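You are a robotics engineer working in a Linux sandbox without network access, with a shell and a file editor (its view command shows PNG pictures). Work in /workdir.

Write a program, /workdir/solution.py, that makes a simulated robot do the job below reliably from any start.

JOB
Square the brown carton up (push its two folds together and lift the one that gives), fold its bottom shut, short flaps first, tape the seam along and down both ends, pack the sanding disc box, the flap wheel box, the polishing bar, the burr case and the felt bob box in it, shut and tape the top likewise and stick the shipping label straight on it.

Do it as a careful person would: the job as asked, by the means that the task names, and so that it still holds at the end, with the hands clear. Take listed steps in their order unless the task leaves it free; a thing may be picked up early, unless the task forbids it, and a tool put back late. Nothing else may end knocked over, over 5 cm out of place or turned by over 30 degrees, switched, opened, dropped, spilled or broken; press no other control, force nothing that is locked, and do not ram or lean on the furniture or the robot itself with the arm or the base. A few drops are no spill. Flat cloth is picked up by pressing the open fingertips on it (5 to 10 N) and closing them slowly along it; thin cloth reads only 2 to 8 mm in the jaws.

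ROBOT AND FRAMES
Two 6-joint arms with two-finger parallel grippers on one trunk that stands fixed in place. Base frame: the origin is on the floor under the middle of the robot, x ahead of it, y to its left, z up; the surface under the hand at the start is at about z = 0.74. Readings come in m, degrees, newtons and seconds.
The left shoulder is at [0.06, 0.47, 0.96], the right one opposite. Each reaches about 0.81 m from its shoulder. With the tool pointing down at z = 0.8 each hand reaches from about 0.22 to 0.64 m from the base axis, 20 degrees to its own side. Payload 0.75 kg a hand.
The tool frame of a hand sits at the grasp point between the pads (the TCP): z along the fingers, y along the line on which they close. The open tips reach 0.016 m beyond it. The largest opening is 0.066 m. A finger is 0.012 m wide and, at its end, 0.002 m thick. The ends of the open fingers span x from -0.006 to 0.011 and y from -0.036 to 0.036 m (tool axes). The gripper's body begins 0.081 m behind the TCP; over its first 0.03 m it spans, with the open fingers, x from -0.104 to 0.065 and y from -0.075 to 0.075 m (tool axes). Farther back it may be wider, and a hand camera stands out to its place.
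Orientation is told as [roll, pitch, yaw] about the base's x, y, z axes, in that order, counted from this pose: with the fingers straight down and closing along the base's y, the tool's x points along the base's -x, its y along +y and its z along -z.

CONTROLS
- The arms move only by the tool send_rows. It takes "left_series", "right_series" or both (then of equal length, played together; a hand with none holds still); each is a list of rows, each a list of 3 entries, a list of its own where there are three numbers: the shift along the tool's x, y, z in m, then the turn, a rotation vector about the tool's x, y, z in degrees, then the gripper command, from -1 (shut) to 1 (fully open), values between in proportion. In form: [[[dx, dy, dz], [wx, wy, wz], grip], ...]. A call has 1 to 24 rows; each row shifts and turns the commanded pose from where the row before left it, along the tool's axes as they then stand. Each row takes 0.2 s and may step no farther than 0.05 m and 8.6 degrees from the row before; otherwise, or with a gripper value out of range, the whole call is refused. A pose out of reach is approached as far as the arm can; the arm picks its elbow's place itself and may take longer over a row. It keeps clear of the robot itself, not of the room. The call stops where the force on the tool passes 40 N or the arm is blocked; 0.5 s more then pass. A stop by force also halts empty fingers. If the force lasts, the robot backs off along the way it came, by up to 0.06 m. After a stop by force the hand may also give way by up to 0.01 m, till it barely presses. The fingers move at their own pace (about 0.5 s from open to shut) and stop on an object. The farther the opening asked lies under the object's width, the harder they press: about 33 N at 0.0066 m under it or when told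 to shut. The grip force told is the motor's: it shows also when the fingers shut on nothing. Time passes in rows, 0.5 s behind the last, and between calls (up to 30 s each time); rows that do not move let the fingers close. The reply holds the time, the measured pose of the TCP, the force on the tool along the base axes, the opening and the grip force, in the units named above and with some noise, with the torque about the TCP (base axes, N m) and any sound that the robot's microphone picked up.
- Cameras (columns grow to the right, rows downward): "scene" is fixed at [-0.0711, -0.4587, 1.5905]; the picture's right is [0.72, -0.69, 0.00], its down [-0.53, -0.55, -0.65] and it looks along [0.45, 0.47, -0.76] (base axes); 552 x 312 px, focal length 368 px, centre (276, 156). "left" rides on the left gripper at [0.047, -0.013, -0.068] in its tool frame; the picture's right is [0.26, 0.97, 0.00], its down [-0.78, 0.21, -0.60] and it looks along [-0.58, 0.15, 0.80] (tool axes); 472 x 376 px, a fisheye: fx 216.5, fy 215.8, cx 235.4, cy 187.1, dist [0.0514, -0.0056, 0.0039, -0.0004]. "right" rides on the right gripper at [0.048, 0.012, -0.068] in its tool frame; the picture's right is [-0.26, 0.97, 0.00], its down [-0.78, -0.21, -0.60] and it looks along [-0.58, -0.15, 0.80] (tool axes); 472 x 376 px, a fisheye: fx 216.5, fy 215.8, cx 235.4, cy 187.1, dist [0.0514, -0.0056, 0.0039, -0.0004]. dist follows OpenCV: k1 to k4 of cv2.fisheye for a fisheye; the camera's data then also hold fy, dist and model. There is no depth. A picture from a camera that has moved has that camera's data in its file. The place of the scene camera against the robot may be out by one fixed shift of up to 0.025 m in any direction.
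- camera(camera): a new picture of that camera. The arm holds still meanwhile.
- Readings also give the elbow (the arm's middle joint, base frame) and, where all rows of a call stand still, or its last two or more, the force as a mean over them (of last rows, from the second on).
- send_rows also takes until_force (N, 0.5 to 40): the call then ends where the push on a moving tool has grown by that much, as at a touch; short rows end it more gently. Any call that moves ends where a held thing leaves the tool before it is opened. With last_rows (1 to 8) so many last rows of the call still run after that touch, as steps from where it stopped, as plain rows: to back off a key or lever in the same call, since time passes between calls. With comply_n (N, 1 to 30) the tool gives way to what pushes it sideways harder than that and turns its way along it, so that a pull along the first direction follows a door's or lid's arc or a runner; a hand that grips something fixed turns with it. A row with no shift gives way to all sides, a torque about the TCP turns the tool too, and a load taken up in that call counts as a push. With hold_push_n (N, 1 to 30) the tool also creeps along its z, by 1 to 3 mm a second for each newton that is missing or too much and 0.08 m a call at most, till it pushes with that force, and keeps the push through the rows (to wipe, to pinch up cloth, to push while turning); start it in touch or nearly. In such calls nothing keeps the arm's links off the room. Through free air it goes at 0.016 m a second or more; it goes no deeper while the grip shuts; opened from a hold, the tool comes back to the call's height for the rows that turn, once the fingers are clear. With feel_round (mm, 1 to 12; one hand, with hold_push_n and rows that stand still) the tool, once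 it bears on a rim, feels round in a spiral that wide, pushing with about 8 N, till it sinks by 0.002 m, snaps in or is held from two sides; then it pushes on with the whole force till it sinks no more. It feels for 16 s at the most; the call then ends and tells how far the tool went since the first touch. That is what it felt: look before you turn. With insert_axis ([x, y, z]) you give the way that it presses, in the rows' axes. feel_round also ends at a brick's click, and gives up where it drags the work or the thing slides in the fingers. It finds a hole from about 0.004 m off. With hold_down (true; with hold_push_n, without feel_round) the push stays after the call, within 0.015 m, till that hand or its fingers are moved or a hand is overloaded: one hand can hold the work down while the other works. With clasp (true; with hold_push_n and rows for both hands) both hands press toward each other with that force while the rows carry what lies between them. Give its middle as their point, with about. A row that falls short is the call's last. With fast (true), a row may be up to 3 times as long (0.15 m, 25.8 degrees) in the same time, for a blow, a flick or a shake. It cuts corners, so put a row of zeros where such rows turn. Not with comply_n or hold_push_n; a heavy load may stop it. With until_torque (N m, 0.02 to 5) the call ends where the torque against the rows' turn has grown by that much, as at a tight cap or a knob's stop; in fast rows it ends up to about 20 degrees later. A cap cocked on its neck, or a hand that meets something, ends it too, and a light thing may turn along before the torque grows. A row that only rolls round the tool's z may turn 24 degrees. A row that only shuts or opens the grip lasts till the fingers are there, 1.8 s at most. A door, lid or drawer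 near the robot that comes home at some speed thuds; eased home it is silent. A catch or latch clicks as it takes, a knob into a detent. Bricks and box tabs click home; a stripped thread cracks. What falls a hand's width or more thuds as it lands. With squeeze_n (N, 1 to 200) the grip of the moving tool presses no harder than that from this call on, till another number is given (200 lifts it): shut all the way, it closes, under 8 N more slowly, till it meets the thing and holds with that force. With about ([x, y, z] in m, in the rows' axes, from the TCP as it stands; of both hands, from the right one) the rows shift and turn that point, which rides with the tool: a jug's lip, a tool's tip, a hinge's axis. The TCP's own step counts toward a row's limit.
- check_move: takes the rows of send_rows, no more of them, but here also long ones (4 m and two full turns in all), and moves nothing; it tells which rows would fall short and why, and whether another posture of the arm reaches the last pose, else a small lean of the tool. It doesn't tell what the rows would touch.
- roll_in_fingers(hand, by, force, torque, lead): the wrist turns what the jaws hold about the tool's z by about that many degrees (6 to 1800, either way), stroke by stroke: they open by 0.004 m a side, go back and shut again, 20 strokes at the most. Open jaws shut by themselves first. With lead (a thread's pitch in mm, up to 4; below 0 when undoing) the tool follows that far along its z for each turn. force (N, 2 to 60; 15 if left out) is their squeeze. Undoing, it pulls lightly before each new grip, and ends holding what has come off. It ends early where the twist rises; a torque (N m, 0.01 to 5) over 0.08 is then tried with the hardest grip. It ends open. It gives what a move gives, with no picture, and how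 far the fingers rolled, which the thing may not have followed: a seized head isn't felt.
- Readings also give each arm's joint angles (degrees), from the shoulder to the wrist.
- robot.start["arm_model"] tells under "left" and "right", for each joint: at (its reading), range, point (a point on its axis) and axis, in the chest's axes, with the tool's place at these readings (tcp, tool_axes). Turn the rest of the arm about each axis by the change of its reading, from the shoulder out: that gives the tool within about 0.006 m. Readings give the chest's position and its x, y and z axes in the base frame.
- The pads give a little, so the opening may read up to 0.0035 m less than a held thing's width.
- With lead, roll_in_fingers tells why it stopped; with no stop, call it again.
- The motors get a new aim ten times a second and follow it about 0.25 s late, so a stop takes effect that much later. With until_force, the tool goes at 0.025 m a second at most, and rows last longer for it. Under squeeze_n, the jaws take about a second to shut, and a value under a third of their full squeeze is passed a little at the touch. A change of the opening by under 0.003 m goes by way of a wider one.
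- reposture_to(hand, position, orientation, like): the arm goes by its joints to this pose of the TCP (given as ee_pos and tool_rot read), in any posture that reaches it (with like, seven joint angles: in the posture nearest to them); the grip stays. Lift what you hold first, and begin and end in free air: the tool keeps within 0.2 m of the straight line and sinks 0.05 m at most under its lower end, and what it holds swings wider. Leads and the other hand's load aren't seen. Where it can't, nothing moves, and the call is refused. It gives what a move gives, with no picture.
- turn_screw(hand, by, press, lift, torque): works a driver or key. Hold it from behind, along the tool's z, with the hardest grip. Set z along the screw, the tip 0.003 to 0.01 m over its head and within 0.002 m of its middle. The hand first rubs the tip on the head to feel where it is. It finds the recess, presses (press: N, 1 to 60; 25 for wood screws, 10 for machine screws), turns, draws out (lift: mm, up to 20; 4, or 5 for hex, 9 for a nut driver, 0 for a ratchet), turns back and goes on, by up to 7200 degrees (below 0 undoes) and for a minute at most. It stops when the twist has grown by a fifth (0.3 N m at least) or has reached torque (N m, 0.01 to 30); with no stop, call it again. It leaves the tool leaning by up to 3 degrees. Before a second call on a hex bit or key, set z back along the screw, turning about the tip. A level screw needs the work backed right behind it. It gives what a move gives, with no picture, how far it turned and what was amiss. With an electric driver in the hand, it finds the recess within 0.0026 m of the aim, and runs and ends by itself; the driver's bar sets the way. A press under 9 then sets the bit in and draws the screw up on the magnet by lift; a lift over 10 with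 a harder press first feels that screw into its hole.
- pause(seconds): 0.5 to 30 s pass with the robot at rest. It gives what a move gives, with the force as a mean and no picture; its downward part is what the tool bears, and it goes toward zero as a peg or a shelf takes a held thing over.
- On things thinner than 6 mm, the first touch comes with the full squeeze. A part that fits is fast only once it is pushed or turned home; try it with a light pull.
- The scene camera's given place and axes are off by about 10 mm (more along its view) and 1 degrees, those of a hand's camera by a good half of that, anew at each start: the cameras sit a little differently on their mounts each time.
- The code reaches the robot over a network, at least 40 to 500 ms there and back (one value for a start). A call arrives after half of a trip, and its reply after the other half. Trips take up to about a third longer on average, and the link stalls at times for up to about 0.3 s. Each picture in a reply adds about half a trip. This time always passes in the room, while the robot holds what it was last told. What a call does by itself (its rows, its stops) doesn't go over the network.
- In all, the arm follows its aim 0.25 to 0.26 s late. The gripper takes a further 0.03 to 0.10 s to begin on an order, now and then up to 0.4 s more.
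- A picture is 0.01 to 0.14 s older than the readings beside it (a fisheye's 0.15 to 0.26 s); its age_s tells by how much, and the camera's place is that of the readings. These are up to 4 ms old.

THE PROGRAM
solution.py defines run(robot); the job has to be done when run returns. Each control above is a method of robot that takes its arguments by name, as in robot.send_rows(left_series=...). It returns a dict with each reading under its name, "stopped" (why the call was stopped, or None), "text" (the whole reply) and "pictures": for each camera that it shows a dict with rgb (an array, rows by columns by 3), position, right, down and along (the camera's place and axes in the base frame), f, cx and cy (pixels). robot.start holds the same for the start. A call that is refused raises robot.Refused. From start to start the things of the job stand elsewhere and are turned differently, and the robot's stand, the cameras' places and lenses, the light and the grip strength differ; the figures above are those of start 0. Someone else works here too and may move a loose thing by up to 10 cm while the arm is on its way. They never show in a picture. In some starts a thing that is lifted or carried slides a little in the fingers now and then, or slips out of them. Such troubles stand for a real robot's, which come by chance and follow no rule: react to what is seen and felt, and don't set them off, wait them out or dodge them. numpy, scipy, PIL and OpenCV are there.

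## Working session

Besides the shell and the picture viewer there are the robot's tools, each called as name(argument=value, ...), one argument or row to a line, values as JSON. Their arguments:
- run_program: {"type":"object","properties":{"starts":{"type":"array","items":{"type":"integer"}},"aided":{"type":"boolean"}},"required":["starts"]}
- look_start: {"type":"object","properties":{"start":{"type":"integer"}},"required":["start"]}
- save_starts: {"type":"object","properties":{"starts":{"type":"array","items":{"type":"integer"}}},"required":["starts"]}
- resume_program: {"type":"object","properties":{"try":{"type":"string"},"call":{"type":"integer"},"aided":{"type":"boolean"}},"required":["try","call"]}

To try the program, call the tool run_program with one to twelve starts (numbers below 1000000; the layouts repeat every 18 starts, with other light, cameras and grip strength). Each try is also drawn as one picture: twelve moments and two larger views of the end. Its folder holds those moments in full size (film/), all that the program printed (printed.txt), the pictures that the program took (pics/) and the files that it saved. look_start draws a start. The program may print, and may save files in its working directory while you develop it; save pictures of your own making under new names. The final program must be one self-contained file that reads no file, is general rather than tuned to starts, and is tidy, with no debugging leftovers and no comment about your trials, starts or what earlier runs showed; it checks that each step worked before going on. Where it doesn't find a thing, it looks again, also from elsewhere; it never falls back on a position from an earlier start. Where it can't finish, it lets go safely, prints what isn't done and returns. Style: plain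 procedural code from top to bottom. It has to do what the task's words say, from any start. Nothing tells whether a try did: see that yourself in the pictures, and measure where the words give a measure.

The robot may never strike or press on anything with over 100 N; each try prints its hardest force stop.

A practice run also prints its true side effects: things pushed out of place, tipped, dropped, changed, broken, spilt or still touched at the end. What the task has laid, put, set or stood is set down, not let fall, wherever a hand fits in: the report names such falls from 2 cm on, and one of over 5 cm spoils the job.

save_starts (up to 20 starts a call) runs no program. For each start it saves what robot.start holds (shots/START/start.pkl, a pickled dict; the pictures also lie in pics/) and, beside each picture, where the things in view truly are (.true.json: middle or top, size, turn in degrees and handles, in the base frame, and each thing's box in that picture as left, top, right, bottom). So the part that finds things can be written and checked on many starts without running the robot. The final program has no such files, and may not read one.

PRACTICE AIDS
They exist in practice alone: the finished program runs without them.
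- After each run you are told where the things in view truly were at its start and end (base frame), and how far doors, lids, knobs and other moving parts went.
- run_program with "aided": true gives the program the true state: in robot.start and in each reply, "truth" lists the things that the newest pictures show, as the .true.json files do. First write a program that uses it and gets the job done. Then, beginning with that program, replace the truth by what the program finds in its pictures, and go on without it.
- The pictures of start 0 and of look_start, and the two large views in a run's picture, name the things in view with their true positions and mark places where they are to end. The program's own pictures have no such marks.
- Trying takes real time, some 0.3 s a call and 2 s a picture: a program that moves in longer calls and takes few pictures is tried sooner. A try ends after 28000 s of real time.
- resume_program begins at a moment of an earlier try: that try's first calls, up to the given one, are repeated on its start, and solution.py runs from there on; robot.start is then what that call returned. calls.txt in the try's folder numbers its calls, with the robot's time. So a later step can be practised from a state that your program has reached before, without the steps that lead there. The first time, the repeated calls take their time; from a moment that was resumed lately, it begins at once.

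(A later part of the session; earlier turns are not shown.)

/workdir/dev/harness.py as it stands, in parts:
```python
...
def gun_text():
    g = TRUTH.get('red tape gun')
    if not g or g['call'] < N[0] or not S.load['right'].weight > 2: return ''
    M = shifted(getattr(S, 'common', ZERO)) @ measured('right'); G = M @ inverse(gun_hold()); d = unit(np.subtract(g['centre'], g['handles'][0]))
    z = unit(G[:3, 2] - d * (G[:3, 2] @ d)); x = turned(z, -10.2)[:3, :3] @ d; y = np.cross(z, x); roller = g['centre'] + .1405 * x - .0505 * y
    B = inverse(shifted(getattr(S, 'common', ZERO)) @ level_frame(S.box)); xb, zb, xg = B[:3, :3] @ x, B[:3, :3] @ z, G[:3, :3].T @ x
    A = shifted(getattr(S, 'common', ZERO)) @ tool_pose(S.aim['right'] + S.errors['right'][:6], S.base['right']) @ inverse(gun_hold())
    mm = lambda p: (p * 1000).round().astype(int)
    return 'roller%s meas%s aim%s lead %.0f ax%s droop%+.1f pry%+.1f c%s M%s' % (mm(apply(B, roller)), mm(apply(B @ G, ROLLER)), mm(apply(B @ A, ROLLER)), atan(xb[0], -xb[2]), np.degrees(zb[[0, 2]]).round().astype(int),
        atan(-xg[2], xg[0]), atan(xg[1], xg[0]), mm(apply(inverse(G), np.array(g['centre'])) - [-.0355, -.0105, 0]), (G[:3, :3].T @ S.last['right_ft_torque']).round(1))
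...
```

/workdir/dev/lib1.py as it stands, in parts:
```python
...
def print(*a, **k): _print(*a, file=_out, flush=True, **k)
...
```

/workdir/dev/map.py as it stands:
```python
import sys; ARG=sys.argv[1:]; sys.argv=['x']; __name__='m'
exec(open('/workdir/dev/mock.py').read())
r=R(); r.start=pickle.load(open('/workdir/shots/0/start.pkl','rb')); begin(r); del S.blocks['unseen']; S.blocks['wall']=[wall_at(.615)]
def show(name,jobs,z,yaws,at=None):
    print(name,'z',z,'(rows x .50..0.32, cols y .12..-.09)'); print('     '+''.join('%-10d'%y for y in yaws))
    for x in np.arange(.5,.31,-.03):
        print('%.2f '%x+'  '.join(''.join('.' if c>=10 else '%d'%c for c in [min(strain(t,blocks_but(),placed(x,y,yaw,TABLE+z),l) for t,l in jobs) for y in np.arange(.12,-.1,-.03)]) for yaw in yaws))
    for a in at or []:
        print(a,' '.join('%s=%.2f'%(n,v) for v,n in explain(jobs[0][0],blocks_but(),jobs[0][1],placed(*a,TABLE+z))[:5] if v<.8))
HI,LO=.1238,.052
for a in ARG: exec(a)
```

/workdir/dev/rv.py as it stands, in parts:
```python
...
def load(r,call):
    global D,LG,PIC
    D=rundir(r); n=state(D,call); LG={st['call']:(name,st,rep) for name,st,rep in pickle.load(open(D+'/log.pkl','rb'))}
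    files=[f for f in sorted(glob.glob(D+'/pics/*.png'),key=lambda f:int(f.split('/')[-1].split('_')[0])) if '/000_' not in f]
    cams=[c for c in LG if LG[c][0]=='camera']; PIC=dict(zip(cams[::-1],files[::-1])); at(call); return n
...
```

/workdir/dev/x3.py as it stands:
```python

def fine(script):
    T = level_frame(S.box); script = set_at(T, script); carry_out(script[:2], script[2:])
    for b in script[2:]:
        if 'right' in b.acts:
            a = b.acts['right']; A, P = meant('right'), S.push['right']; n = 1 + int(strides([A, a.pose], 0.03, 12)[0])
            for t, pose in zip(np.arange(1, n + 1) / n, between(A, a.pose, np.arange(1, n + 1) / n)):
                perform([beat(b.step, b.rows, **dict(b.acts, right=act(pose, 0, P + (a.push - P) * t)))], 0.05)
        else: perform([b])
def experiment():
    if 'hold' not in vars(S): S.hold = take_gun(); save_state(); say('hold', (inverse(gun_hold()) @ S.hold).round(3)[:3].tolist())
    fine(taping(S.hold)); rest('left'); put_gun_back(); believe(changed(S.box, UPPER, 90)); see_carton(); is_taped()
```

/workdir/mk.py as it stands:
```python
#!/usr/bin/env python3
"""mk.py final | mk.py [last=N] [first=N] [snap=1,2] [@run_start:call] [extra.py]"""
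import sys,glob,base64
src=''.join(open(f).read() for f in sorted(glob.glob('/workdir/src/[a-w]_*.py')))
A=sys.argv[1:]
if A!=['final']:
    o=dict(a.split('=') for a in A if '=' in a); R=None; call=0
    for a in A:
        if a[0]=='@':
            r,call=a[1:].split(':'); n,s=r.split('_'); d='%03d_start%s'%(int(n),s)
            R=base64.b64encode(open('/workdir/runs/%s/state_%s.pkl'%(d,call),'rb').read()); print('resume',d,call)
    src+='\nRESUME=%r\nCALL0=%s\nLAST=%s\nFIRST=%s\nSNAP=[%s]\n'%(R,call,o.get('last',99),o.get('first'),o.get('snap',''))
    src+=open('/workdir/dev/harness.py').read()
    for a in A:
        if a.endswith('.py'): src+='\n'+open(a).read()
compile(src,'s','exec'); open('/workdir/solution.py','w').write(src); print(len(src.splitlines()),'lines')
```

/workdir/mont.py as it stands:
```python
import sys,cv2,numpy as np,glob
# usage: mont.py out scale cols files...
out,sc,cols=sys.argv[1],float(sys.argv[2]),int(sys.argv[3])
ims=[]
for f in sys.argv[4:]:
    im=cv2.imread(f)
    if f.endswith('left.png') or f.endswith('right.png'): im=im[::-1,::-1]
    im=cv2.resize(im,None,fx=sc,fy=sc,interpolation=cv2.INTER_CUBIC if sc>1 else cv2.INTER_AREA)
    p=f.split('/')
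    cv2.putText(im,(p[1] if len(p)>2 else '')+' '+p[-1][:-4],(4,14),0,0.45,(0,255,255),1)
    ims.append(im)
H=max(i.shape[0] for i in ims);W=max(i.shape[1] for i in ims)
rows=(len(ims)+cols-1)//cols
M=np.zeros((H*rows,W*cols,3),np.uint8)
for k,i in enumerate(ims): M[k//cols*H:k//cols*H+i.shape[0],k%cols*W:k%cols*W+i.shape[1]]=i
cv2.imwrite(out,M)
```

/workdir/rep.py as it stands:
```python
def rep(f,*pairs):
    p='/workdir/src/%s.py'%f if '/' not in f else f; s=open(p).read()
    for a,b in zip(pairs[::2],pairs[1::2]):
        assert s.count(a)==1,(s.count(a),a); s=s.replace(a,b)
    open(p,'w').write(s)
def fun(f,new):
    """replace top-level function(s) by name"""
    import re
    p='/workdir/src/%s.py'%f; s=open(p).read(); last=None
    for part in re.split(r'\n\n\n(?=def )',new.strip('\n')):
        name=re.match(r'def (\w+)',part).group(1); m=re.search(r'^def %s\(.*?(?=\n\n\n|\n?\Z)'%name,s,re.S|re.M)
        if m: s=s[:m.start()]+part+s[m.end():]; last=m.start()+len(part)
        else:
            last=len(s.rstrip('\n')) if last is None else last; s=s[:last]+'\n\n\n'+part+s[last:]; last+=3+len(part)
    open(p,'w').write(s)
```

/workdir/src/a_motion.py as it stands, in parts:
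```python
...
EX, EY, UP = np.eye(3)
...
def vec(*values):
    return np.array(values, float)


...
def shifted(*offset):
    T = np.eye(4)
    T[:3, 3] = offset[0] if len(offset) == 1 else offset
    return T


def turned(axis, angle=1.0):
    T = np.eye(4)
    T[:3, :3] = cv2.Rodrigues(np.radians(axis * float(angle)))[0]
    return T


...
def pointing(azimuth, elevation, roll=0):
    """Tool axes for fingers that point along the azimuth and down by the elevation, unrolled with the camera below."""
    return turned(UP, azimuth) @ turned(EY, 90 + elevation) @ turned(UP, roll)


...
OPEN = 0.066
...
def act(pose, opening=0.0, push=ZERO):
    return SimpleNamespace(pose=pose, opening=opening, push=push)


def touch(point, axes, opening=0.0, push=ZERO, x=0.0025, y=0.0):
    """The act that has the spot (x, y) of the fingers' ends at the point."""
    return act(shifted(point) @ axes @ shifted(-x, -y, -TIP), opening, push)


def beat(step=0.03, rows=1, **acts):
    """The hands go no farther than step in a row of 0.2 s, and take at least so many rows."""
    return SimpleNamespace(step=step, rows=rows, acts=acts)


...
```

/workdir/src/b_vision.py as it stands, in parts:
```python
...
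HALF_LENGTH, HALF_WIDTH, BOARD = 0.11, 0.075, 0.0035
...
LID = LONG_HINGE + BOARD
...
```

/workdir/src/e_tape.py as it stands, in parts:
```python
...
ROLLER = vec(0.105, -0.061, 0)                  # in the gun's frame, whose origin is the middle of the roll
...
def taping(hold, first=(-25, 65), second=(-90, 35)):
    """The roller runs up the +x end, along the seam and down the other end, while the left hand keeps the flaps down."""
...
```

```bash
cd /workdir && cat > g.sh <<'EOF'
#!/bin/bash
# g.sh RUN : roller digest
for d in runs/$(printf %03d $1)_*; do echo "== $d"; egrep "roller|heard|hold|TROUBLE|STOP|Error" $d/out.txt | grep -v "take_gun r\|put_gun" | sed -E 's/^([0-9]+) t[0-9]+ .*r err\[[^]]*\] (F\[[^]]*\] w[0-9.]+) \|.*(roller.*)/\1 \3 \2/; s/.* l err.*//; s/ +/ /g; s/\[ /[/g' | grep .; done
EOF
chmod +x g.sh; ./g.sh 49; python mont.py view/a.png 1 4 $(ls runs/049_start0/pics/*.png | tail -4)
```

```text
== runs/049_start0
175 t523 hold [[1.0, -0.0, -0.006, 0.0], [-0.0, 1.0, -0.0, -0.0], [0.006, 0.0, 1.0, 0.0]]
178 roller[140 -2 15] meas[140 -1 14] aim[142 4 24] lead -6 ax[0 0] droop-0.4 pry+0.2 c[0 0 0] M[-0.1 -0.1 -0.1] F[1 0 -2] w21.7
180 roller[129 -1 8] meas[128 -1 9] aim[116 10 44] lead -6 ax[0 -1] droop+0.3 pry+0.4 c[1 0 0] M[-0. -0. 0.5] F[12 2 -2] w21.7
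181 t538 heard rip
181 roller[132 2 7] meas[111 2 14] aim[87 17 54] lead -2 ax[-1 0] droop-0.1 pry+6.4 c[-2 5 0] M[0. 0. 1.1] F[6 -2 -7] w22.9
182 t540 heard rip
182 roller[131 3 24] meas[109 4 31] aim[86 15 57] lead -1 ax[0 -1] droop-0.2 pry+7.0 c[-1 6 0] M[0. 0.2 1. ] F[-1 -5 -8] w22.6
183 t541 heard rip
183 roller[132 3 39] meas[109 5 46] aim[85 14 65] lead -1 ax[0 -1] droop-0.3 pry+7.0 c[-1 6 1] M[0. 0.2 1.1] F[-3 -6 -7] w22.9
184 t543 heard rip
184 roller[123 1 59] meas[99 3 65] aim[86 9 95] lead 1 ax[-1 -1] droop-0.6 pry+7.3 c[-2 6 1] M[-0.1 0. 0.4] F[11 2 3] w22.9
185 roller[91 -1 68] meas[88 0 71] aim[87 4 106] lead -3 ax[0 0] droop-0.1 pry+1.3 c[2 0 0] M[0. 0.2 -0.1] F[6 3 -3] w21.5
186 t547 heard rip
186 roller[89 -2 62] meas[88 1 64] aim[91 -3 71] lead -3 ax[0 0] droop-0.9 pry+0.5 c[2 0 1] M[-0. 0.1 -0.4] F[3 1 4] w21.5
187 t548 heard rip
187 roller[75 -5 63] meas[76 -2 64] aim[75 -4 70] lead -1 ax[0 0] droop-0.9 pry-0.2 c[2 -1 1] M[-0. -0.1 -0.3] F[5 1 9] w21.5
188 t550 heard rip
188 roller[59 -4 62] meas[60 -2 65] aim[58 -4 69] lead 2 ax[0 0] droop-0.6 pry-0.1 c[3 0 1] M[-0. -0.2 -0.3] F[5 2 9] w21.5
189 roller[44 -5 62] meas[45 -2 65] aim[41 -5 69] lead 5 ax[0 0] droop-0.8 pry+0.2 c[3 -1 1] M[-0. -0.1 -0. ] F[5 2 10] w21.5
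195 t563 heard rip
195 roller[30 -5 63] meas[31 -2 65] aim[26 -5 64] lead 9 ax[0 0] droop-0.8 pry-0.2 c[3 -1 2] M[-0.1 -0.2 0.1] F[4 2 10] w21.5
196 t565 heard rip
196 roller[21 -5 63] meas[20 0 65] aim[11 -5 60] lead 14 ax[1 0] droop-1.4 pry+0.7 c[2 -1 2] M[-0.1 -0.3 0.3] F[4 3 12] w21.5
197 roller[14 -6 62] meas[9 -1 65] aim[-4 -5 57] lead 20 ax[1 0] droop-1.5 pry+1.5 c[3 0 2] M[-0. -0.1 0.6] F[5 3 13] w21.5
198 roller[7 -7 63] meas[-5 -2 62] aim[-18 -8 46] lead 26 ax[1 0] droop-1.5 pry+3.9 c[0 1 2] M[-0.1 0.2 0.8] F[1 -2 10] w22.0
199 roller[5 -5 63] meas[-18 0 56] aim[-33 -10 33] lead 35 ax[2 2] droop-1.9 pry+7.2 c[-1 5 2] M[-0.1 0.4 1.2] F[0 -1 12] w22.9
200 t573 heard rip
200 roller[-6 -7 62] meas[-31 -1 54] aim[-49 -4 39] lead 39 ax[1 2] droop-2.0 pry+7.8 c[0 5 2] M[-0.1 0.1 1.3] F[1 -3 8] w23.2
201 roller[-24 -10 63] meas[-47 -2 53] aim[-65 -5 40] lead 43 ax[0 3] droop-2.9 pry+7.7 c[-1 5 3] M[-0.1 0.1 1.2] F[1 -4 7] w23.2
202 roller[-42 -15 63] meas[-65 -4 50] aim[-80 -5 42] lead 47 ax[-1 4] droop-3.9 pry+8.1 c[-1 6 4] M[-0.1 0.1 1. ] F[1 -6 4] w23.2
203 roller[-62 -18 63] meas[-86 -5 49] aim[-96 -4 45] lead 50 ax[-2 4] droop-4.2 pry+8.2 c[0 6 4] M[-0.1 0. 0.8] F[0 -6 2] w23.2
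204 roller[-84 -20 63] meas[-106 -6 48] aim[-112 -4 48] lead 53 ax[-3 4] droop-4.6 pry+8.3 c[-1 5 4] M[-0.1 0. 0.5] F[0 -6 0] w23.2
205 roller[-90 -15 63] meas[-111 -3 46] aim[-116 -1 48] lead 57 ax[-2 3] droop-4.1 pry+8.0 c[-1 5 4] M[-0.1 0.2 0.4] F[1 -5 0] w23.2
206 roller[-94 -14 64] meas[-114 -1 46] aim[-120 1 48] lead 61 ax[-3 3] droop-4.3 pry+8.3 c[0 5 4] M[-0.1 0.1 0.3] F[0 -7 -1] w23.2
207 t586 heard snap
207 roller[-104 -12 62] meas[-121 1 45] aim[-125 4 50] lead 64 ax[-2 2] droop-4.3 pry+7.6 c[-1 4 4] M[-0.1 0.1 0.3] F[2 -6 0] w23.2
208 roller[-82 -18 64] meas[-94 -2 52] aim[-88 0 76] lead 69 ax[-2 3] droop-4.6 pry+5.2 c[1 2 5] M[-0. 0. -0.] F[-1 6 -2] w22.3
209 roller[-72 -14 62] meas[-84 -1 47] aim[-88 -2 35] lead 73 ax[-2 4] droop-4.5 pry+6.2 c[0 3 5] M[-0.1 -0.2 0.9] F[-1 2 6] w22.6
210 roller[-63 -17 63] meas[-79 0 34] aim[-88 -2 12] lead 79 ax[-3 4] droop-6.4 pry+10.2 c[-2 7 6] M[-0.2 -0.1 1.5] F[-1 2 8] w23.8
211 roller[-79 -27 61] meas[-105 3 14] aim[-124 8 13] lead 77 ax[-8 4] droop-11.4 pry+15.6 c[-7 12 9] M[-0.4 -0.2 1.6] F[0 0 3] w26.4
212 roller[-87 -31 63] meas[-122 3 21] aim[-134 6 27] lead 68 ax[-9 3] droop-12.2 pry+16.3 c[-7 13 10] M[-0.2 -0.2 1.1] F[0 4 3] w26.4
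213 roller[-100 -32 62] meas[-140 3 26] aim[-149 8 42] lead 59 ax[-8 4] droop-12.2 pry+15.9 c[-7 13 10] M[-0.1 -0.2 0.7] F[1 0 0] w26.4
214 roller[-171 -44 17] meas[-155 -1 24] aim[-152 8 58] lead 29 ax[-7 10] droop-12.4 pry-4.9 c[4 -6 14] M[0.2 -0. -0.2] F[0 4 -6] w22.0
215 roller[-175 -46 39] meas[-158 -2 43] aim[-156 7 77] lead 24 ax[-6 10] droop-12.3 pry-4.9 c[3 -6 15] M[0.1 -0. -0.1] F[-1 1 -7] w22.0
216 roller[-181 -44 58] meas[-164 -2 63] aim[-161 7 97] lead 17 ax[-5 10] droop-12.0 pry-5.0 c[5 -6 14] M[0.1 -0. -0.1] F[0 2 -6] w22.0
217 roller[-186 -43 82] meas[-170 0 84] aim[-166 4 119] lead 12 ax[-4 11] droop-12.3 pry-4.5 c[4 -6 15] M[0. 0.3 -0.1] F[0 1 -8] w22.0
218 roller[-194 -41 110] meas[-177 0 109] aim[-172 2 143] lead 6 ax[-2 11] droop-11.8 pry-4.7 c[3 -6 14] M[0. 0.2 -0.1] F[0 1 -7] w22.0
```

View /workdir/view/a.png

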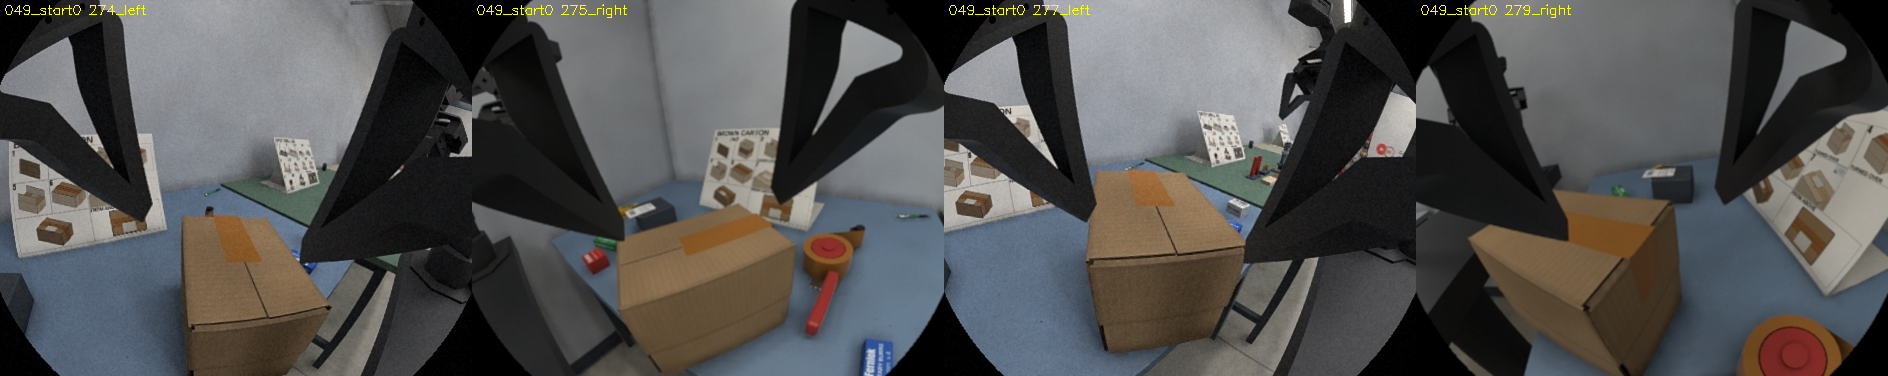

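```bash
cd /workdir && python - <<'EOF'
import pickle
for n,st,r in pickle.load(open('runs/049_start0/log.pkl','rb')):
    g=[t for t in r.get('truth',[]) if 'gun' in t['name']]
    if g and st['call']>177 and st['call']<219 and st['call'] not in range(190,195): print(st['call'],g[0].get('tilt'),g[0]['yaw'],end=' | ')
EOF
python dev/map.py "
def taping2(hold, lead_top=5, lead2=58, second=(-90,35), first=(-25,65), xa=-0.03):
    def gun(x, z, lead, along=0.0, down=0.0, tilt=0):
        pose = shifted(x, -0.002, z) @ turned(EX, 90) @ turned(UP, lead - 90) @ turned(EY, tilt) @ shifted(-ROLLER)
        return act(pose @ hold, 0, vec(along, 0, -down))
    def astride(x, z, force=0): return touch(vec(x, 0, LID + z), pointing(*first), OPEN, -force * UP, x=0.0085)
    def aside(x, y, z, force=0): return touch(vec(x, y, LID + z), pointing(*second), 0.04, -force * UP, x=0.0085)
    end, top = HALF_LENGTH + BOARD + 0.012, LID + 0.01
    return [beat(left=astride(-0.07, 0.08), right=gun(end + 0.03, 0.035, -2)),
            beat(0.005, left=astride(-0.07, 0, 12), right=gun(end, 0.01, -6, -2)),
            beat(0.005, right=gun(0.088, top+.012, -4)), beat(0.005, right=gun(0.04, top, 4, down=7)),
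            beat(0.005, left=astride(-0.07, 0.02)), beat(left=astride(-0.11, 0.03)), beat(left=aside(-0.08, 0.07, 0.04)),
            beat(0.005, left=aside(xa, 0.058, -0.002, 12)),
            beat(0.005, right=gun(-0.102, top, lead_top, down=7)), beat(0.005, right=gun(-end - 0.005, 0.05, 45)),
            beat(rows=6, right=gun(-end, 0.034, lead2, 11)), beat(0.005, right=gun(-end, -0.005, lead2, 11)),
            beat(0.01, right=gun(-end - 0.025, 0.01, 40)), beat(0.02, right=gun(-end - 0.05, 0.11, 10))]
h=gun_hold()
for z in (HI,LO):
  show('old',[(trace(taping(h)),dict(right=gun_load(h)))],z,[-15,-22,-29,-36,-43])
  show('new',[(trace(taping2(h)),dict(right=gun_load(h)))],z,[-15,-22,-29,-36,-43],[(.41,-.06,-31),(.36,0,-29)])
"
```

```text
178 90 145.0 | 179 90 145.0 | 180 90 143.0 | 181 90 150.0 | 182 90 140.0 | 183 90 143.0 | 184 91 40.0 | 185 90 146.0 | 186 90 147.0 | 187 90 147.0 | 188 90 -36.0 | 189 90 -35.0 | 195 90 -32.0 | 196 90 -31.0 | 197 89 -32.0 | 198 89 -32.0 | 199 87 -33.0 | 200 85 -35.0 | 201 84 -36.0 | 202 81 -38.0 | 203 80 -39.0 | 204 80 -39.0 | 205 81 -38.0 | 206 81 -37.0 | 207 81 -37.0 | 208 82 -36.0 | 209 81 -36.0 | 210 77 -37.0 | 211 69 -44.0 | 212 69 -45.0 | 213 69 -46.0 | 214 78 -56.0 | 215 78 -61.0 | 216 78 -68.0 | 217 78 -79.0 | 218 78 -98.0 | old z 0.1238 (rows x .50..0.32, cols y .12..-.09)
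     -15       -22       -29       -36       -43       
0.50 ........  ........  ........  ........  ........
0.47 ........  ........  ........  ........  ........
0.44 ........  ........  ......10  .....1..  ........
0.41 ........  .......0  ....1000  .....000  ........
0.38 .......0  .....000  ....0000  .....000  ........
0.35 .....000  ...00000  ....0000  .....000  .......0
0.32 ...21111  ...11111  ....0000  ......00  .......0
new z 0.1238 (rows x .50..0.32, cols y .12..-.09)
     -15       -22       -29       -36       -43       
0.50 ........  ........  ........  ........  ........
0.47 ........  ........  ........  ........  ........
0.44 ........  ........  ......10  .....00.  ........
0.41 ........  .......0  ....1000  .....000  ........
0.38 .......0  .....000  ....0000  .....000  .......0
0.35 .....000  ...00000  ....0000  .....000  .......0
0.32 ...21111  ...00000  ....0000  ......00  .......0
(0.41, -0.06, -31) 
(0.36, 0, -29) 
old z 0.052 (rows x .50..0.32, cols y .12..-.09)
     -15       -22       -29       -36       -43       
0.50 ........  ........  ........  ........  ........
0.47 ........  ........  ......1.  ........  ........
0.44 ........  ......00  ....0000  .....01.  ........
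0.41 ......10  ....0000  ...00000  .....000  ........
0.38 .......1  ...11111  ...11000  .....000  ......01
0.35 ........  ........  ........  .....110  ......10
0.32 ........  ........  ........  ........  ........
new z 0.052 (rows x .50..0.32, cols y .12..-.09)
     -15       -22       -29       -36       -43       
0.50 ........  ........  ........  ........  ........
0.47 ........  ........  ......0.  ........  ........
0.44 ........  ......00  ....0000  .....00.  ........
0.41 ......10  ....0000  ...00000  .....000  ......1.
0.38 .......1  ...00000  ...10000  .....000  ......10
0.35 ........  ........  ...21111  .....100  .......0
0.32 ........  ........  ........  ........  ........
(0.41, -0.06, -31) 
(0.36, 0, -29) l.jump@8/26=0.39 r.robot@21/26=0.57
```

```bash
cd /workdir && cat > /tmp/e.py <<'EOF'
from rep import *
fun('e_tape','''def taping(hold):
    """The roller runs up the +x end, along the seam and down the other end, while the left hand keeps the flaps down.

    On top the gun stays upright, as it would twist in the fingers if it pressed aslant.
    """
    def gun(x, z, lead, along=0.0, down=0.0):
        pose = shifted(x, -0.002, z) @ turned(EX, 90) @ turned(UP, lead - 90) @ shifted(-ROLLER)
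        return act(pose @ hold, 0, vec(along, 0, -down))

    def astride(x, z, force=0):
        return touch(vec(x, 0, LID + z), pointing(-25, 65), OPEN, -force * UP, x=0.0085)

    def aside(x, y, z, force=0):
        return touch(vec(x, y, LID + z), pointing(-90, 35), 0.04, -force * UP, x=0.0085)

    end, top = HALF_LENGTH + BOARD + 0.012, LID + 0.012
    return [beat(left=astride(-0.07, 0.08), right=gun(end + 0.03, 0.035, -2)),
            beat(0.01, left=astride(-0.07, 0.06), right=gun(end + 0.015, 0.012, -6)),
            beat(0.006, left=astride(-0.07, 0, 8)), beat(0.005, left=astride(-0.07, 0, 12), right=gun(end, 0.01, -6, -2)),
            beat(rows=4, right=gun(end, 0.012, -8, -7.5)), beat(0.005, right=gun(end, 0.046, -8, -7.5)),
            beat(0.005, right=gun(0.088, top + 0.01, -2)), beat(rows=5, right=gun(0.088, top - 0.002, 0, down=7)),
            beat(0.005, right=gun(0.04, top - 0.002, 4, down=7)),
            beat(0.005, left=astride(-0.07, 0.02)), beat(left=astride(-0.11, 0.03)), beat(left=aside(-0.08, 0.07, 0.04)),
            beat(0.02, left=aside(-0.03, 0.058, 0.02)), beat(0.005, left=aside(-0.03, 0.058, -0.002, 12)),
            beat(0.005, right=gun(-0.102, top - 0.002, 10, down=7)), beat(rows=5, right=gun(-0.114, top + 0.002, 20)),
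            beat(0.012, right=gun(-end - 0.006, top - 0.004, 50)), beat(0.008, right=gun(-end - 0.005, 0.036, 62)),
            beat(rows=6, right=gun(-end, 0.034, 62, 8)), beat(0.004, right=gun(-end, -0.005, 62, 8)),
            beat(rows=5, right=gun(-end - 0.003, -0.007, 58)), beat(0.01, right=gun(-end - 0.025, 0.01, 40)),
            beat(0.02, right=gun(-end - 0.05, 0.11, 10)), beat(0.006, left=aside(-0.03, 0.058, 0.015)),
            beat(left=aside(-0.03, 0.11, 0.06))]
''')
rep('dev/harness.py',"lead %.0f ax%s droop","lead %.0f tilt %d droop","np.degrees(zb[[0, 2]]).round().astype(int),","90 - g.get('tilt', 0),")
EOF
python /tmp/e.py; ./mk.py @49_0:175 dev/x3.py
```

```text
resume 049_start0 175
1874 lines
```

resume_program(
  try="049_start0",
  call=175,
  aided=true,
)

```text
start 0: the program ran to its end; ended at 632 s after 56 calls; force stops 0; side effects: to gun is still touched; picture: runs/050_start0/film.png
truly, at the start (base frame, m): brown carton middle [0.416, 0.069, 0.742], turned -78.0 degrees; sanding disc box middle [0.366, 0.286, 0.759], turned 85.0 degrees; brown carton inside top [0.375, 0.06, 0.818], turned -78.0 degrees; flap wheel box middle [0.613, 0.482, 0.758], turned -36.0 degrees; polishing bar middle [0.442, 0.352, 0.753], turned -75.0 degrees; burr case middle [0.424, -0.353, 0.751], turned 5.0 degrees; felt bob box middle [0.446, -0.469, 0.757], turned 173.0 degrees; shipping label middle [0.572, 0.32, 0.815], turned -108.0 degrees; brown carton back bottom flap middle [0.363, -0.095, 0.751], turned to 0.0 degrees (shut 90.0, open 0.0); brown carton back wall middle [0.448, -0.077, 0.751], turned to 178.0 degrees (shut 90.0, open 0.0); brown carton front bottom flap middle [0.332, 0.051, 0.742], turned to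 0.0 degrees (shut 90.0, open 0.0); brown carton left bottom flap middle [0.328, 0.086, 0.748], turned to 0.0 degrees (shut 90.0, open 0.0); brown carton back top flap middle [0.532, -0.06, 0.751], turned to 0.0 degrees (shut 90.0, open 0.0); brown carton left wall middle [0.409, 0.104, 0.748], turned to 2.0 degrees (shut 90.0, open 0.0); brown carton left top flap middle [0.49, 0.121, 0.748], turned to 0.0 degrees (shut 90.0, open 0.0); red tape gun middle [0.59, -0.223, 0.769], turned 0.0 degrees
truly, at the end (base frame, m): brown carton middle [0.389, -0.133, 0.864], turned -37.0 degrees; sanding disc box middle [0.366, 0.286, 0.759], turned 85.0 degrees; flap wheel box middle [0.613, 0.482, 0.758], turned -36.0 degrees; polishing bar middle [0.442, 0.352, 0.753], turned -75.0 degrees; burr case middle [0.424, -0.353, 0.751], turned 5.0 degrees; felt bob box middle [0.446, -0.469, 0.757], turned 173.0 degrees; shipping label middle [0.572, 0.32, 0.815], turned -108.0 degrees; red tape gun middle [0.604, -0.227, 0.769], turned 1.0 degrees; brown carton right top flap middle [0.525, -0.141, 0.782], turned to 0.0 degrees (shut 90.0, open 0.0); brown carton right wall middle [0.526, -0.141, 0.864], turned to 88.9 degrees (shut 90.0, open 0.0); brown carton right bottom flap middle [0.496, -0.117, 0.91], turned to 87.9 degrees (shut 90.0, open 0.0); brown carton front top flap middle [0.389, -0.132, 0.778], turned to 1.0 degrees (shut 90.0, open 0.0); brown carton front bottom flap middle [0.407, -0.109, 0.935], turned to 52.6 degrees (shut 90.0, open 0.0); brown carton back wall middle [0.484, -0.013, 0.864], turned to 91.1 degrees (shut 90.0, open 0.0); brown carton back bottom flap middle [0.466, -0.037, 0.935], turned to 53.0 degrees (shut 90.0, open 0.0); brown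 carton left bottom flap middle [0.378, -0.028, 0.91], turned to 87.9 degrees (shut 90.0, open 0.0)
truly, parts that move: brown carton back bottom flap turns from 90 (shut) to 0 (open) degrees: 0 at the start, 0 to 90.3 on the way, 53 at the end; brown carton back wall turns from 90 (shut) to 0 (open) degrees: 178 at the start, 90.1 to 178 on the way, 91.1 at the end; brown carton front bottom flap turns from 90 (shut) to 0 (open) degrees: 0 at the start, 0 to 90.3 on the way, 52.6 at the end; brown carton left bottom flap turns from 90 (shut) to 0 (open) degrees: 0 at the start, 0 to 90 on the way, 87.9 at the end; brown carton back top flap turns from 90 (shut) to 0 (open) degrees: 0 at the start, 0 to 0.1 on the way, 0.1 at the end; brown carton left wall turns from 90 (shut) to 0 (open) degrees: 2 at the start, 2 to 89.9 on the way, 88.9 at the end; brown carton left top flap turns from 90 (shut) to 0 (open) degrees: 0 at the start, 0 to 0 on the way, -0 at the end; brown carton right bottom flap turns from 90 (shut) to 0 (open) degrees: 87.5 at the start, 87.2 to 90 on the way, 87.9 at the end
FAILED in 5: a hand has not met what it should
```

```bash
cd /workdir; ./g.sh 50 | tail -n +8; python mont.py view/a.png 1 4 $(ls runs/050_start0/pics/*.png | tail -4)
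```

```text
185 roller[338 46 -169] meas[85 -2 49] aim[91 3 103] lead 76 tilt 90 droop+82.6 pry+82.8 c[266 124 35] M[-0.1 -0.1 -0. ] F[8 5 3] w0.0
186 roller[338 46 -169] meas[87 -4 55] aim[93 0 111] lead 76 tilt 90 droop+78.5 pry+78.8 c[283 113 34] M[-0.1 -0.1 -0. ] F[7 3 3] w0.0
187 roller[341 43 -169] meas[90 -13 26] aim[97 -7 76] lead 76 tilt 90 droop+78.5 pry+79.1 c[261 104 21] M[-0. -0.1 -0. ] F[6 2 2] w0.0
188 roller[341 42 -169] meas[72 -15 23] aim[80 -7 76] lead 76 tilt 90 droop+78.1 pry+78.7 c[260 121 19] M[-0. -0.1 -0.1] F[6 3 3] w0.0
189 roller[341 43 -169] meas[55 -14 23] aim[64 -7 75] lead 76 tilt 90 droop+76.5 pry+77.1 c[266 134 20] M[-0.1 -0.1 -0. ] F[5 5 2] w0.0
190 roller[341 43 -169] meas[39 -13 24] aim[47 -6 75] lead 76 tilt 90 droop+75.1 pry+75.6 c[272 147 20] M[-0. 0. -0.1] F[4 3 0] w0.0
196 roller[341 43 -169] meas[16 -13 24] aim[24 -6 75] lead 76 tilt 90 droop+74.3 pry+74.7 c[277 168 19] M[-0.1 -0.1 -0.1] F[4 4 2] w0.0
197 roller[341 43 -169] meas[-8 -13 26] aim[0 -5 75] lead 76 tilt 90 droop+73.4 pry+73.6 c[284 189 19] M[-0. -0.1 -0. ] F[4 5 3] w0.0
198 roller[341 43 -169] meas[-30 -12 26] aim[-24 -5 74] lead 76 tilt 90 droop+72.2 pry+72.4 c[291 209 20] M[-0. 0.1 0. ] F[3 3 0] w0.0
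199 roller[341 43 -169] meas[-54 -12 26] aim[-48 -5 74] lead 76 tilt 90 droop+71.5 pry+71.4 c[298 230 17] M[0. -0.2 -0. ] F[4 5 2] w0.0
200 roller[341 43 -169] meas[-77 -12 26] aim[-72 -5 71] lead 76 tilt 90 droop+70.5 pry+70.4 c[307 250 18] M[0. 0.1 -0. ] F[0 0 -1] w0.0
201 roller[341 43 -169] meas[-100 -10 25] aim[-96 -2 60] lead 76 tilt 90 droop+69.6 pry+69.1 c[315 269 17] M[-0. 0.1 -0. ] F[-3 -4 -3] w0.0
202 roller[339 45 -169] meas[-106 -4 38] aim[-101 4 72] lead 76 tilt 90 droop+64.4 pry+62.6 c[356 256 27] M[-0.1 0.1 -0.1] F[-2 -5 -3] w0.0
203 roller[337 47 -169] meas[-110 0 51] aim[-105 8 86] lead 76 tilt 90 droop+59.7 pry+56.3 c[396 235 35] M[-0. 0.1 -0.1] F[-1 -6 -3] w0.0
204 roller[336 48 -169] meas[-114 3 49] aim[-107 8 82] lead 76 tilt 90 droop+55.9 pry+49.9 c[421 214 40] M[-0. 0.1 -0.1] F[1 -1 0] w0.0
205 roller[336 48 -169] meas[-115 3 44] aim[-109 9 79] lead 76 tilt 90 droop+52.4 pry+43.8 c[446 184 42] M[-0.1 0.1 -0.1] F[0 -5 -2] w0.0
206 roller[337 47 -169] meas[-118 1 44] aim[-113 9 79] lead 76 tilt 90 droop+50.1 pry+38.0 c[470 153 39] M[-0. 0.1 -0.1] F[0 -6 -1] w0.0
207 roller[337 47 -169] meas[-123 1 44] aim[-118 8 80] lead 76 tilt 90 droop+47.8 pry+32.1 c[493 121 40] M[-0.1 0.1 -0.1] F[0 -6 -2] w0.0
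208 roller[337 48 -169] meas[-129 1 48] aim[-124 8 83] lead 76 tilt 90 droop+46.1 pry+26.0 c[516 85 40] M[-0.1 0.1 -0.1] F[1 -6 -1] w0.0
209 roller[337 47 -169] meas[-127 1 39] aim[-121 5 71] lead 76 tilt 90 droop+45.0 pry+22.1 c[518 62 41] M[-0.1 0.1 -0.1] F[0 -1 0] w0.0
210 roller[337 47 -169] meas[-127 1 31] aim[-123 7 65] lead 76 tilt 90 droop+44.0 pry+18.0 c[521 42 42] M[-0.1 0.1 -0.1] F[0 -5 -1] w0.0
211 roller[337 47 -169] meas[-129 1 24] aim[-125 8 59] lead 76 tilt 90 droop+43.6 pry+14.0 c[525 24 42] M[-0.1 0. -0.1] F[2 -7 0] w0.0
212 roller[338 46 -169] meas[-100 -2 31] aim[-94 5 82] lead 76 tilt 90 droop+44.2 pry+11.9 c[506 -18 31] M[0. -0.1 0. ] F[-1 8 -1] w0.0
213 roller[339 45 -169] meas[-100 -2 11] aim[-93 4 43] lead 76 tilt 90 droop+44.5 pry+11.8 c[498 -1 28] M[0. -0.2 0. ] F[-1 1 2] w0.0
214 roller[339 45 -169] meas[-100 -2 -8] aim[-94 5 22] lead 76 tilt 90 droop+44.3 pry+11.9 c[489 16 30] M[0. -0.1 0.1] F[0 1 1] w0.0
215 roller[337 47 -169] meas[-123 0 -17] aim[-122 11 29] lead 76 tilt 90 droop+44.4 pry+17.6 c[492 79 39] M[0. -0. 0.1] F[-1 6 -1] w0.0
216 roller[336 48 -169] meas[-132 1 -13] aim[-127 11 34] lead 76 tilt 90 droop+45.2 pry+23.5 c[485 119 42] M[0.1 -0.1 0.1] F[-2 6 -1] w0.0
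217 roller[336 48 -169] meas[-139 1 -8] aim[-133 10 39] lead 76 tilt 90 droop+47.1 pry+29.4 c[475 155 39] M[0.1 -0.1 0.1] F[-1 7 0] w0.0
218 roller[337 48 -169] meas[-146 0 -1] aim[-142 11 47] lead 76 tilt 90 droop+49.3 pry+35.8 c[460 192 37] M[0.1 -0.1 0.1] F[0 6 -1] w0.0
219 roller[337 47 -169] meas[-149 1 15] aim[-146 13 68] lead 76 tilt 90 droop+51.6 pry+41.8 c[449 217 38] M[0. -0.1 0.1] F[0 1 -2] w0.0
220 roller[337 48 -169] meas[-154 0 32] aim[-150 12 86] lead 76 tilt 90 droop+54.8 pry+47.6 c[437 244 35] M[0.1 -0.1 0.1] F[0 0 -2] w0.0
221 roller[336 48 -169] meas[-158 2 53] aim[-155 11 106] lead 76 tilt 90 droop+58.0 pry+53.5 c[425 269 37] M[0. -0.1 0. ] F[-1 2 -3] w0.0
222 roller[337 48 -169] meas[-165 2 75] aim[-159 7 127] lead 76 tilt 90 droop+62.6 pry+60.0 c[410 301 34] M[0. 0. -0.] F[0 0 -2] w0.0
223 roller[337 48 -169] meas[-172 1 99] aim[-166 5 151] lead 76 tilt 90 droop+67.1 pry+66.3 c[396 331 36] M[-0. 0.1 0. ] F[1 0 -2] w0.0
```

View /workdir/view/a.png

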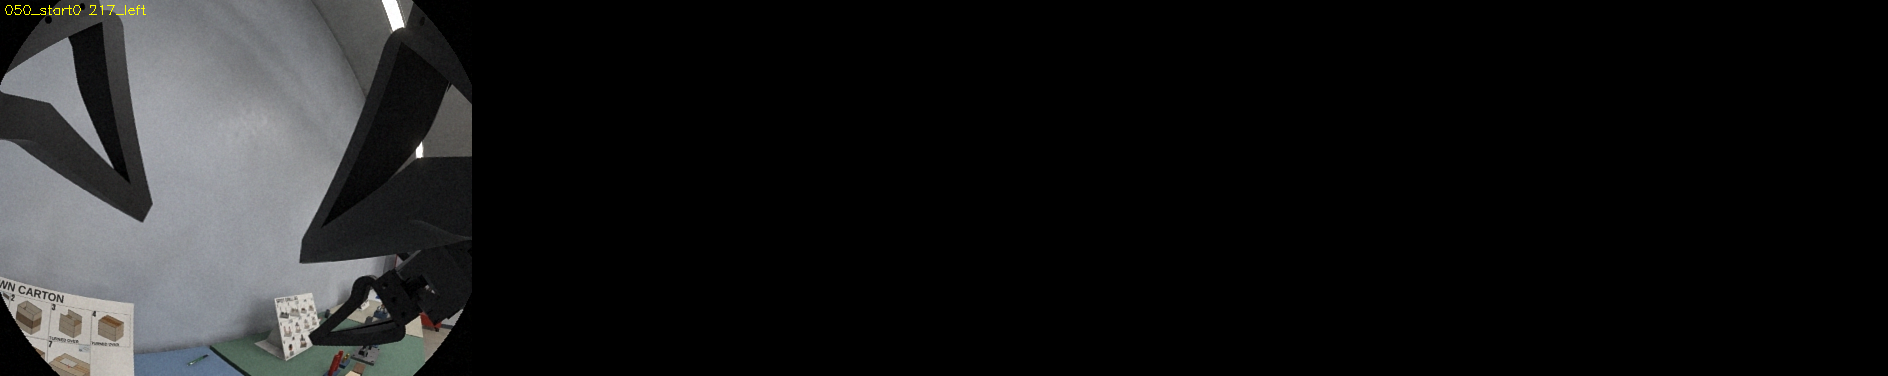

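```bash
cd /workdir && for r in 049 050; do head -3 runs/${r}_start0/calls.txt | cut -c1-200; grep -E "^ *(15[89]|16[0-9]|17[0-7])\b" runs/${r}_start0/calls.txt | cut -c1-140; done; ls runs/050_start0 runs/050_start0/film; head -5 runs/050_start0/out.txt | cut -c1-250;  head -14 runs/049_start0/out.txt | cut -c1-100
```

```text
1 0.8 s reposture_to
2 1.8 s reposture_to
3 4.1 s send_rows
158 485.1 s camera
159 485.4 s camera
160 488.7 s send_rows
161 488.9 s camera
162 494.9 s send_rows
163 496.1 s send_rows
164 496.3 s camera
165 497.6 s send_rows
166 499.3 s send_rows
167 501.1 s send_rows
168 503.8 s send_rows
169 507.1 s send_rows
170 509.9 s send_rows
171 511.2 s send_rows
172 515.1 s send_rows
173 519.3 s send_rows
174 523.9 s send_rows
175 524.0 s camera
176 529.9 s send_rows
177 533.0 s send_rows
1 0.8 s reposture_to
2 1.8 s reposture_to
3 4.1 s send_rows
158 485.1 s camera
159 485.4 s camera
160 488.7 s send_rows
161 488.9 s camera
162 494.9 s send_rows
163 496.1 s send_rows
164 496.3 s camera
165 497.6 s send_rows
166 499.3 s send_rows
167 501.1 s send_rows
168 503.8 s send_rows
169 507.1 s send_rows
170 509.8 s send_rows
171 511.2 s send_rows
172 515.1 s send_rows
173 519.2 s send_rows
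174 523.8 s send_rows
175 524.0 s camera
176 529.7 s send_rows
177 532.8 s send_rows
runs/050_start0:
calls.txt
film
film.png
log.pkl
out.txt
pics
printed.txt
solution.py

runs/050_start0/film:
00_485s.png
01_511s.png
02_511s.png
03_538s.png
04_538s.png
05_568s.png
06_568s.png
07_598s.png
08_598s.png
09_632s.png
10_632s.png
11_632s.png
178 t534    fine l err[1 0 1] F[ 0 -1  3] w66.1 r err[ -3   2 -22] F[1 1 3] w0.0 |  roller[ 338   46 -169] meas[135  -2 -10] aim[144   3  25] lead 76 tilt 90 droop+82.4 pry+82.8 c[212  68  38] M[-0.  -0.1 -0.1]
179 t536    fine l err[-1  0 -3] F[ 0 -1 20] w65.0 |  roller[ 338   46 -169] meas[134  -2 -11] aim[144   3  25] lead 76 tilt 90 droop+82.6 pry+83.0 c[211  69  38] M[-0.  -0.1 -0. ]
180 t538    fine l err[-2  0 -3] F[ 0 -1 26] w65.0 r err[ -5   3 -19] F[7 3 1] w0.0 |  roller[ 338   46 -169] meas[113  -3  -7] aim[120   6  49] lead 76 tilt 90 droop+84.2 pry+84.4 c[210  92  35] M[-0. -0. -0.]
181 t539    fine r err[-15  15 -21] F[-6 -3 -2] w0.0 |  roller[ 339   45 -169] meas[85  3 -2] aim[92 11 37] lead 76 tilt 90 droop+90.8 pry+90.8 c[192 128  37] M[0.1 0.  0.1]
182 t541    fine r err[-15  16 -22] F[-6 -3 -2] w0.0 |  roller[ 339   45 -169] meas[83  3 15] aim[93  9 53] lead 76 tilt 90 droop+91.0 pry+90.9 c[207 133  37] M[0.1 0.2 0. ]
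161 t488    place tape gun [ 0.622 -0.214  0.77 ] 0
164 t496    place tape gun [ 0.622 -0.215  0.77 ] 0
166 t499    take_gun r err[-1  0  0] F[1 0 2] w49.9 |  
167 t501    take_gun r err[0 0 0] F[1 1 2] w49.9 |  
169 t507    take_gun r err[-2 -1 -7] F[ 1  1 -7] w22.0 | (411.0 -72.5 864)? yaw -31.2 tilt 90 wall 8
170 t509    take_gun r err[3 1 5] F[ 0  1 -7] w22.0 | (411.0 -72.5 864)? yaw -31.2 tilt 90 wall 89.4
175 t523 hold [[1.0, -0.0, -0.006, 0.0], [-0.0, 1.0, -0.0, -0.0], [0.006, 0.0, 1.0, 0.0]]
178 t534    fine l err[1 0 0] F[ 1 -2  2] w66.1 r err[0 0 3] F[ 1  0 -2] w21.7 |  roller[140  -2  15
179 t537    fine l err[-1  0 -3] F[ 0  0 22] w65.0 |  roller[139  -1  13] meas[139  -1  13] aim[142 
180 t538    fine l err[-2  0 -4] F[-2  3 24] w65.0 r err[ 2 -2  0] F[12  2 -2] w21.7 |  roller[129  
181 t538 heard rip
181 t540    fine r err[-5  6  0] F[ 6 -2 -7] w22.9 |  roller[132   2   7] meas[111   2  14] aim[87 1
182 t540 heard rip
182 t541    fine r err[-6  7  1] F[-1 -5 -8] w22.6 |  roller[131   3  24] meas[109   4  31] aim[86 1
```

```bash
cd /workdir; ./mk.py @48_0:159 dev/x3.py
```

```text
resume 048_start0 159
1874 lines
```

resume_program(
  try="048_start0",
  call=159,
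  aided=true,
)

```text
start 0: the program ran to its end; ended at 654 s after 81 calls; force stops 0; side effects: none; picture: runs/051_start0/film.png
truly, at the start (base frame, m): brown carton middle [0.416, 0.069, 0.742], turned -78.0 degrees; sanding disc box middle [0.366, 0.286, 0.759], turned 85.0 degrees; brown carton inside top [0.375, 0.06, 0.818], turned -78.0 degrees; flap wheel box middle [0.613, 0.482, 0.758], turned -36.0 degrees; polishing bar middle [0.442, 0.352, 0.753], turned -75.0 degrees; burr case middle [0.424, -0.353, 0.751], turned 5.0 degrees; felt bob box middle [0.446, -0.469, 0.757], turned 173.0 degrees; shipping label middle [0.572, 0.32, 0.815], turned -108.0 degrees; brown carton back bottom flap middle [0.363, -0.095, 0.751], turned to 0.0 degrees (shut 90.0, open 0.0); brown carton back wall middle [0.448, -0.077, 0.751], turned to 178.0 degrees (shut 90.0, open 0.0); brown carton front bottom flap middle [0.332, 0.051, 0.742], turned to 0.0 degrees (shut 90.0, open 0.0); brown carton left bottom flap middle [0.328, 0.086, 0.748], turned to 0.0 degrees (shut 90.0, open 0.0); brown carton back top flap middle [0.532, -0.06, 0.751], turned to 0.0 degrees (shut 90.0, open 0.0); brown carton left wall middle [0.409, 0.104, 0.748], turned to 2.0 degrees (shut 90.0, open 0.0); brown carton left top flap middle [0.49, 0.121, 0.748], turned to 0.0 degrees (shut 90.0, open 0.0); red tape gun middle [0.59, -0.223, 0.769], turned 0.0 degrees
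truly, at the end (base frame, m): brown carton middle [0.371, -0.136, 0.864], turned -31.0 degrees; sanding disc box middle [0.366, 0.286, 0.759], turned 85.0 degrees; brown carton inside top [0.411, -0.07, 0.906], turned -31.0 degrees; flap wheel box middle [0.613, 0.482, 0.758], turned -36.0 degrees; polishing bar middle [0.442, 0.352, 0.753], turned -75.0 degrees; burr case middle [0.424, -0.353, 0.751], turned 5.0 degrees; felt bob box middle [0.446, -0.469, 0.757], turned 173.0 degrees; shipping label middle [0.572, 0.32, 0.815], turned -108.0 degrees; brown carton right bottom flap middle [0.475, -0.109, 0.908], turned to 90.0 degrees (shut 90.0, open 0.0); brown carton left bottom flap middle [0.349, -0.033, 0.908], turned to 90.0 degrees (shut 90.0, open 0.0); brown carton right wall middle [0.508, -0.128, 0.864], turned to 89.3 degrees (shut 90.0, open 0.0); brown carton left wall middle [0.316, -0.013, 0.864], turned to 89.3 degrees (shut 90.0, open 0.0); brown carton front bottom flap middle [0.391, -0.103, 0.912], turned to 90.2 degrees (shut 90.0, open 0.0); brown carton back bottom flap middle [0.433, -0.038, 0.912], turned to 90.3 degrees (shut 90.0, open 0.0); brown carton right top flap middle [0.508, -0.129, 0.782], turned to 0.0 degrees (shut 90.0, open 0.0); brown carton back wall middle [0.452, -0.005, 0.864], turned to 90.7 degrees (shut 90.0, open 0.0)
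truly, parts that move: brown carton back bottom flap turns from 90 (shut) to 0 (open) degrees: 0 at the start, 0 to 90.3 on the way, 90.3 at the end; brown carton back wall turns from 90 (shut) to 0 (open) degrees: 178 at the start, 90.5 to 178 on the way, 90.7 at the end; brown carton front bottom flap turns from 90 (shut) to 0 (open) degrees: 0 at the start, 0 to 90.3 on the way, 90.2 at the end; brown carton left bottom flap turns from 90 (shut) to 0 (open) degrees: 0 at the start, 0 to 90.1 on the way, 90 at the end; brown carton back top flap turns from 90 (shut) to 0 (open) degrees: 0 at the start, 0 to 0.9 on the way, 0.9 at the end; brown carton left wall turns from 90 (shut) to 0 (open) degrees: 2 at the start, 2 to 89.5 on the way, 89.3 at the end; brown carton left top flap turns from 90 (shut) to 0 (open) degrees: 0 at the start, 0 to 0 on the way, -0 at the end; brown carton right bottom flap turns from 90 (shut) to 0 (open) degrees: 87.5 at the start, 87.5 to 90.1 on the way, 90 at the end
ok
```

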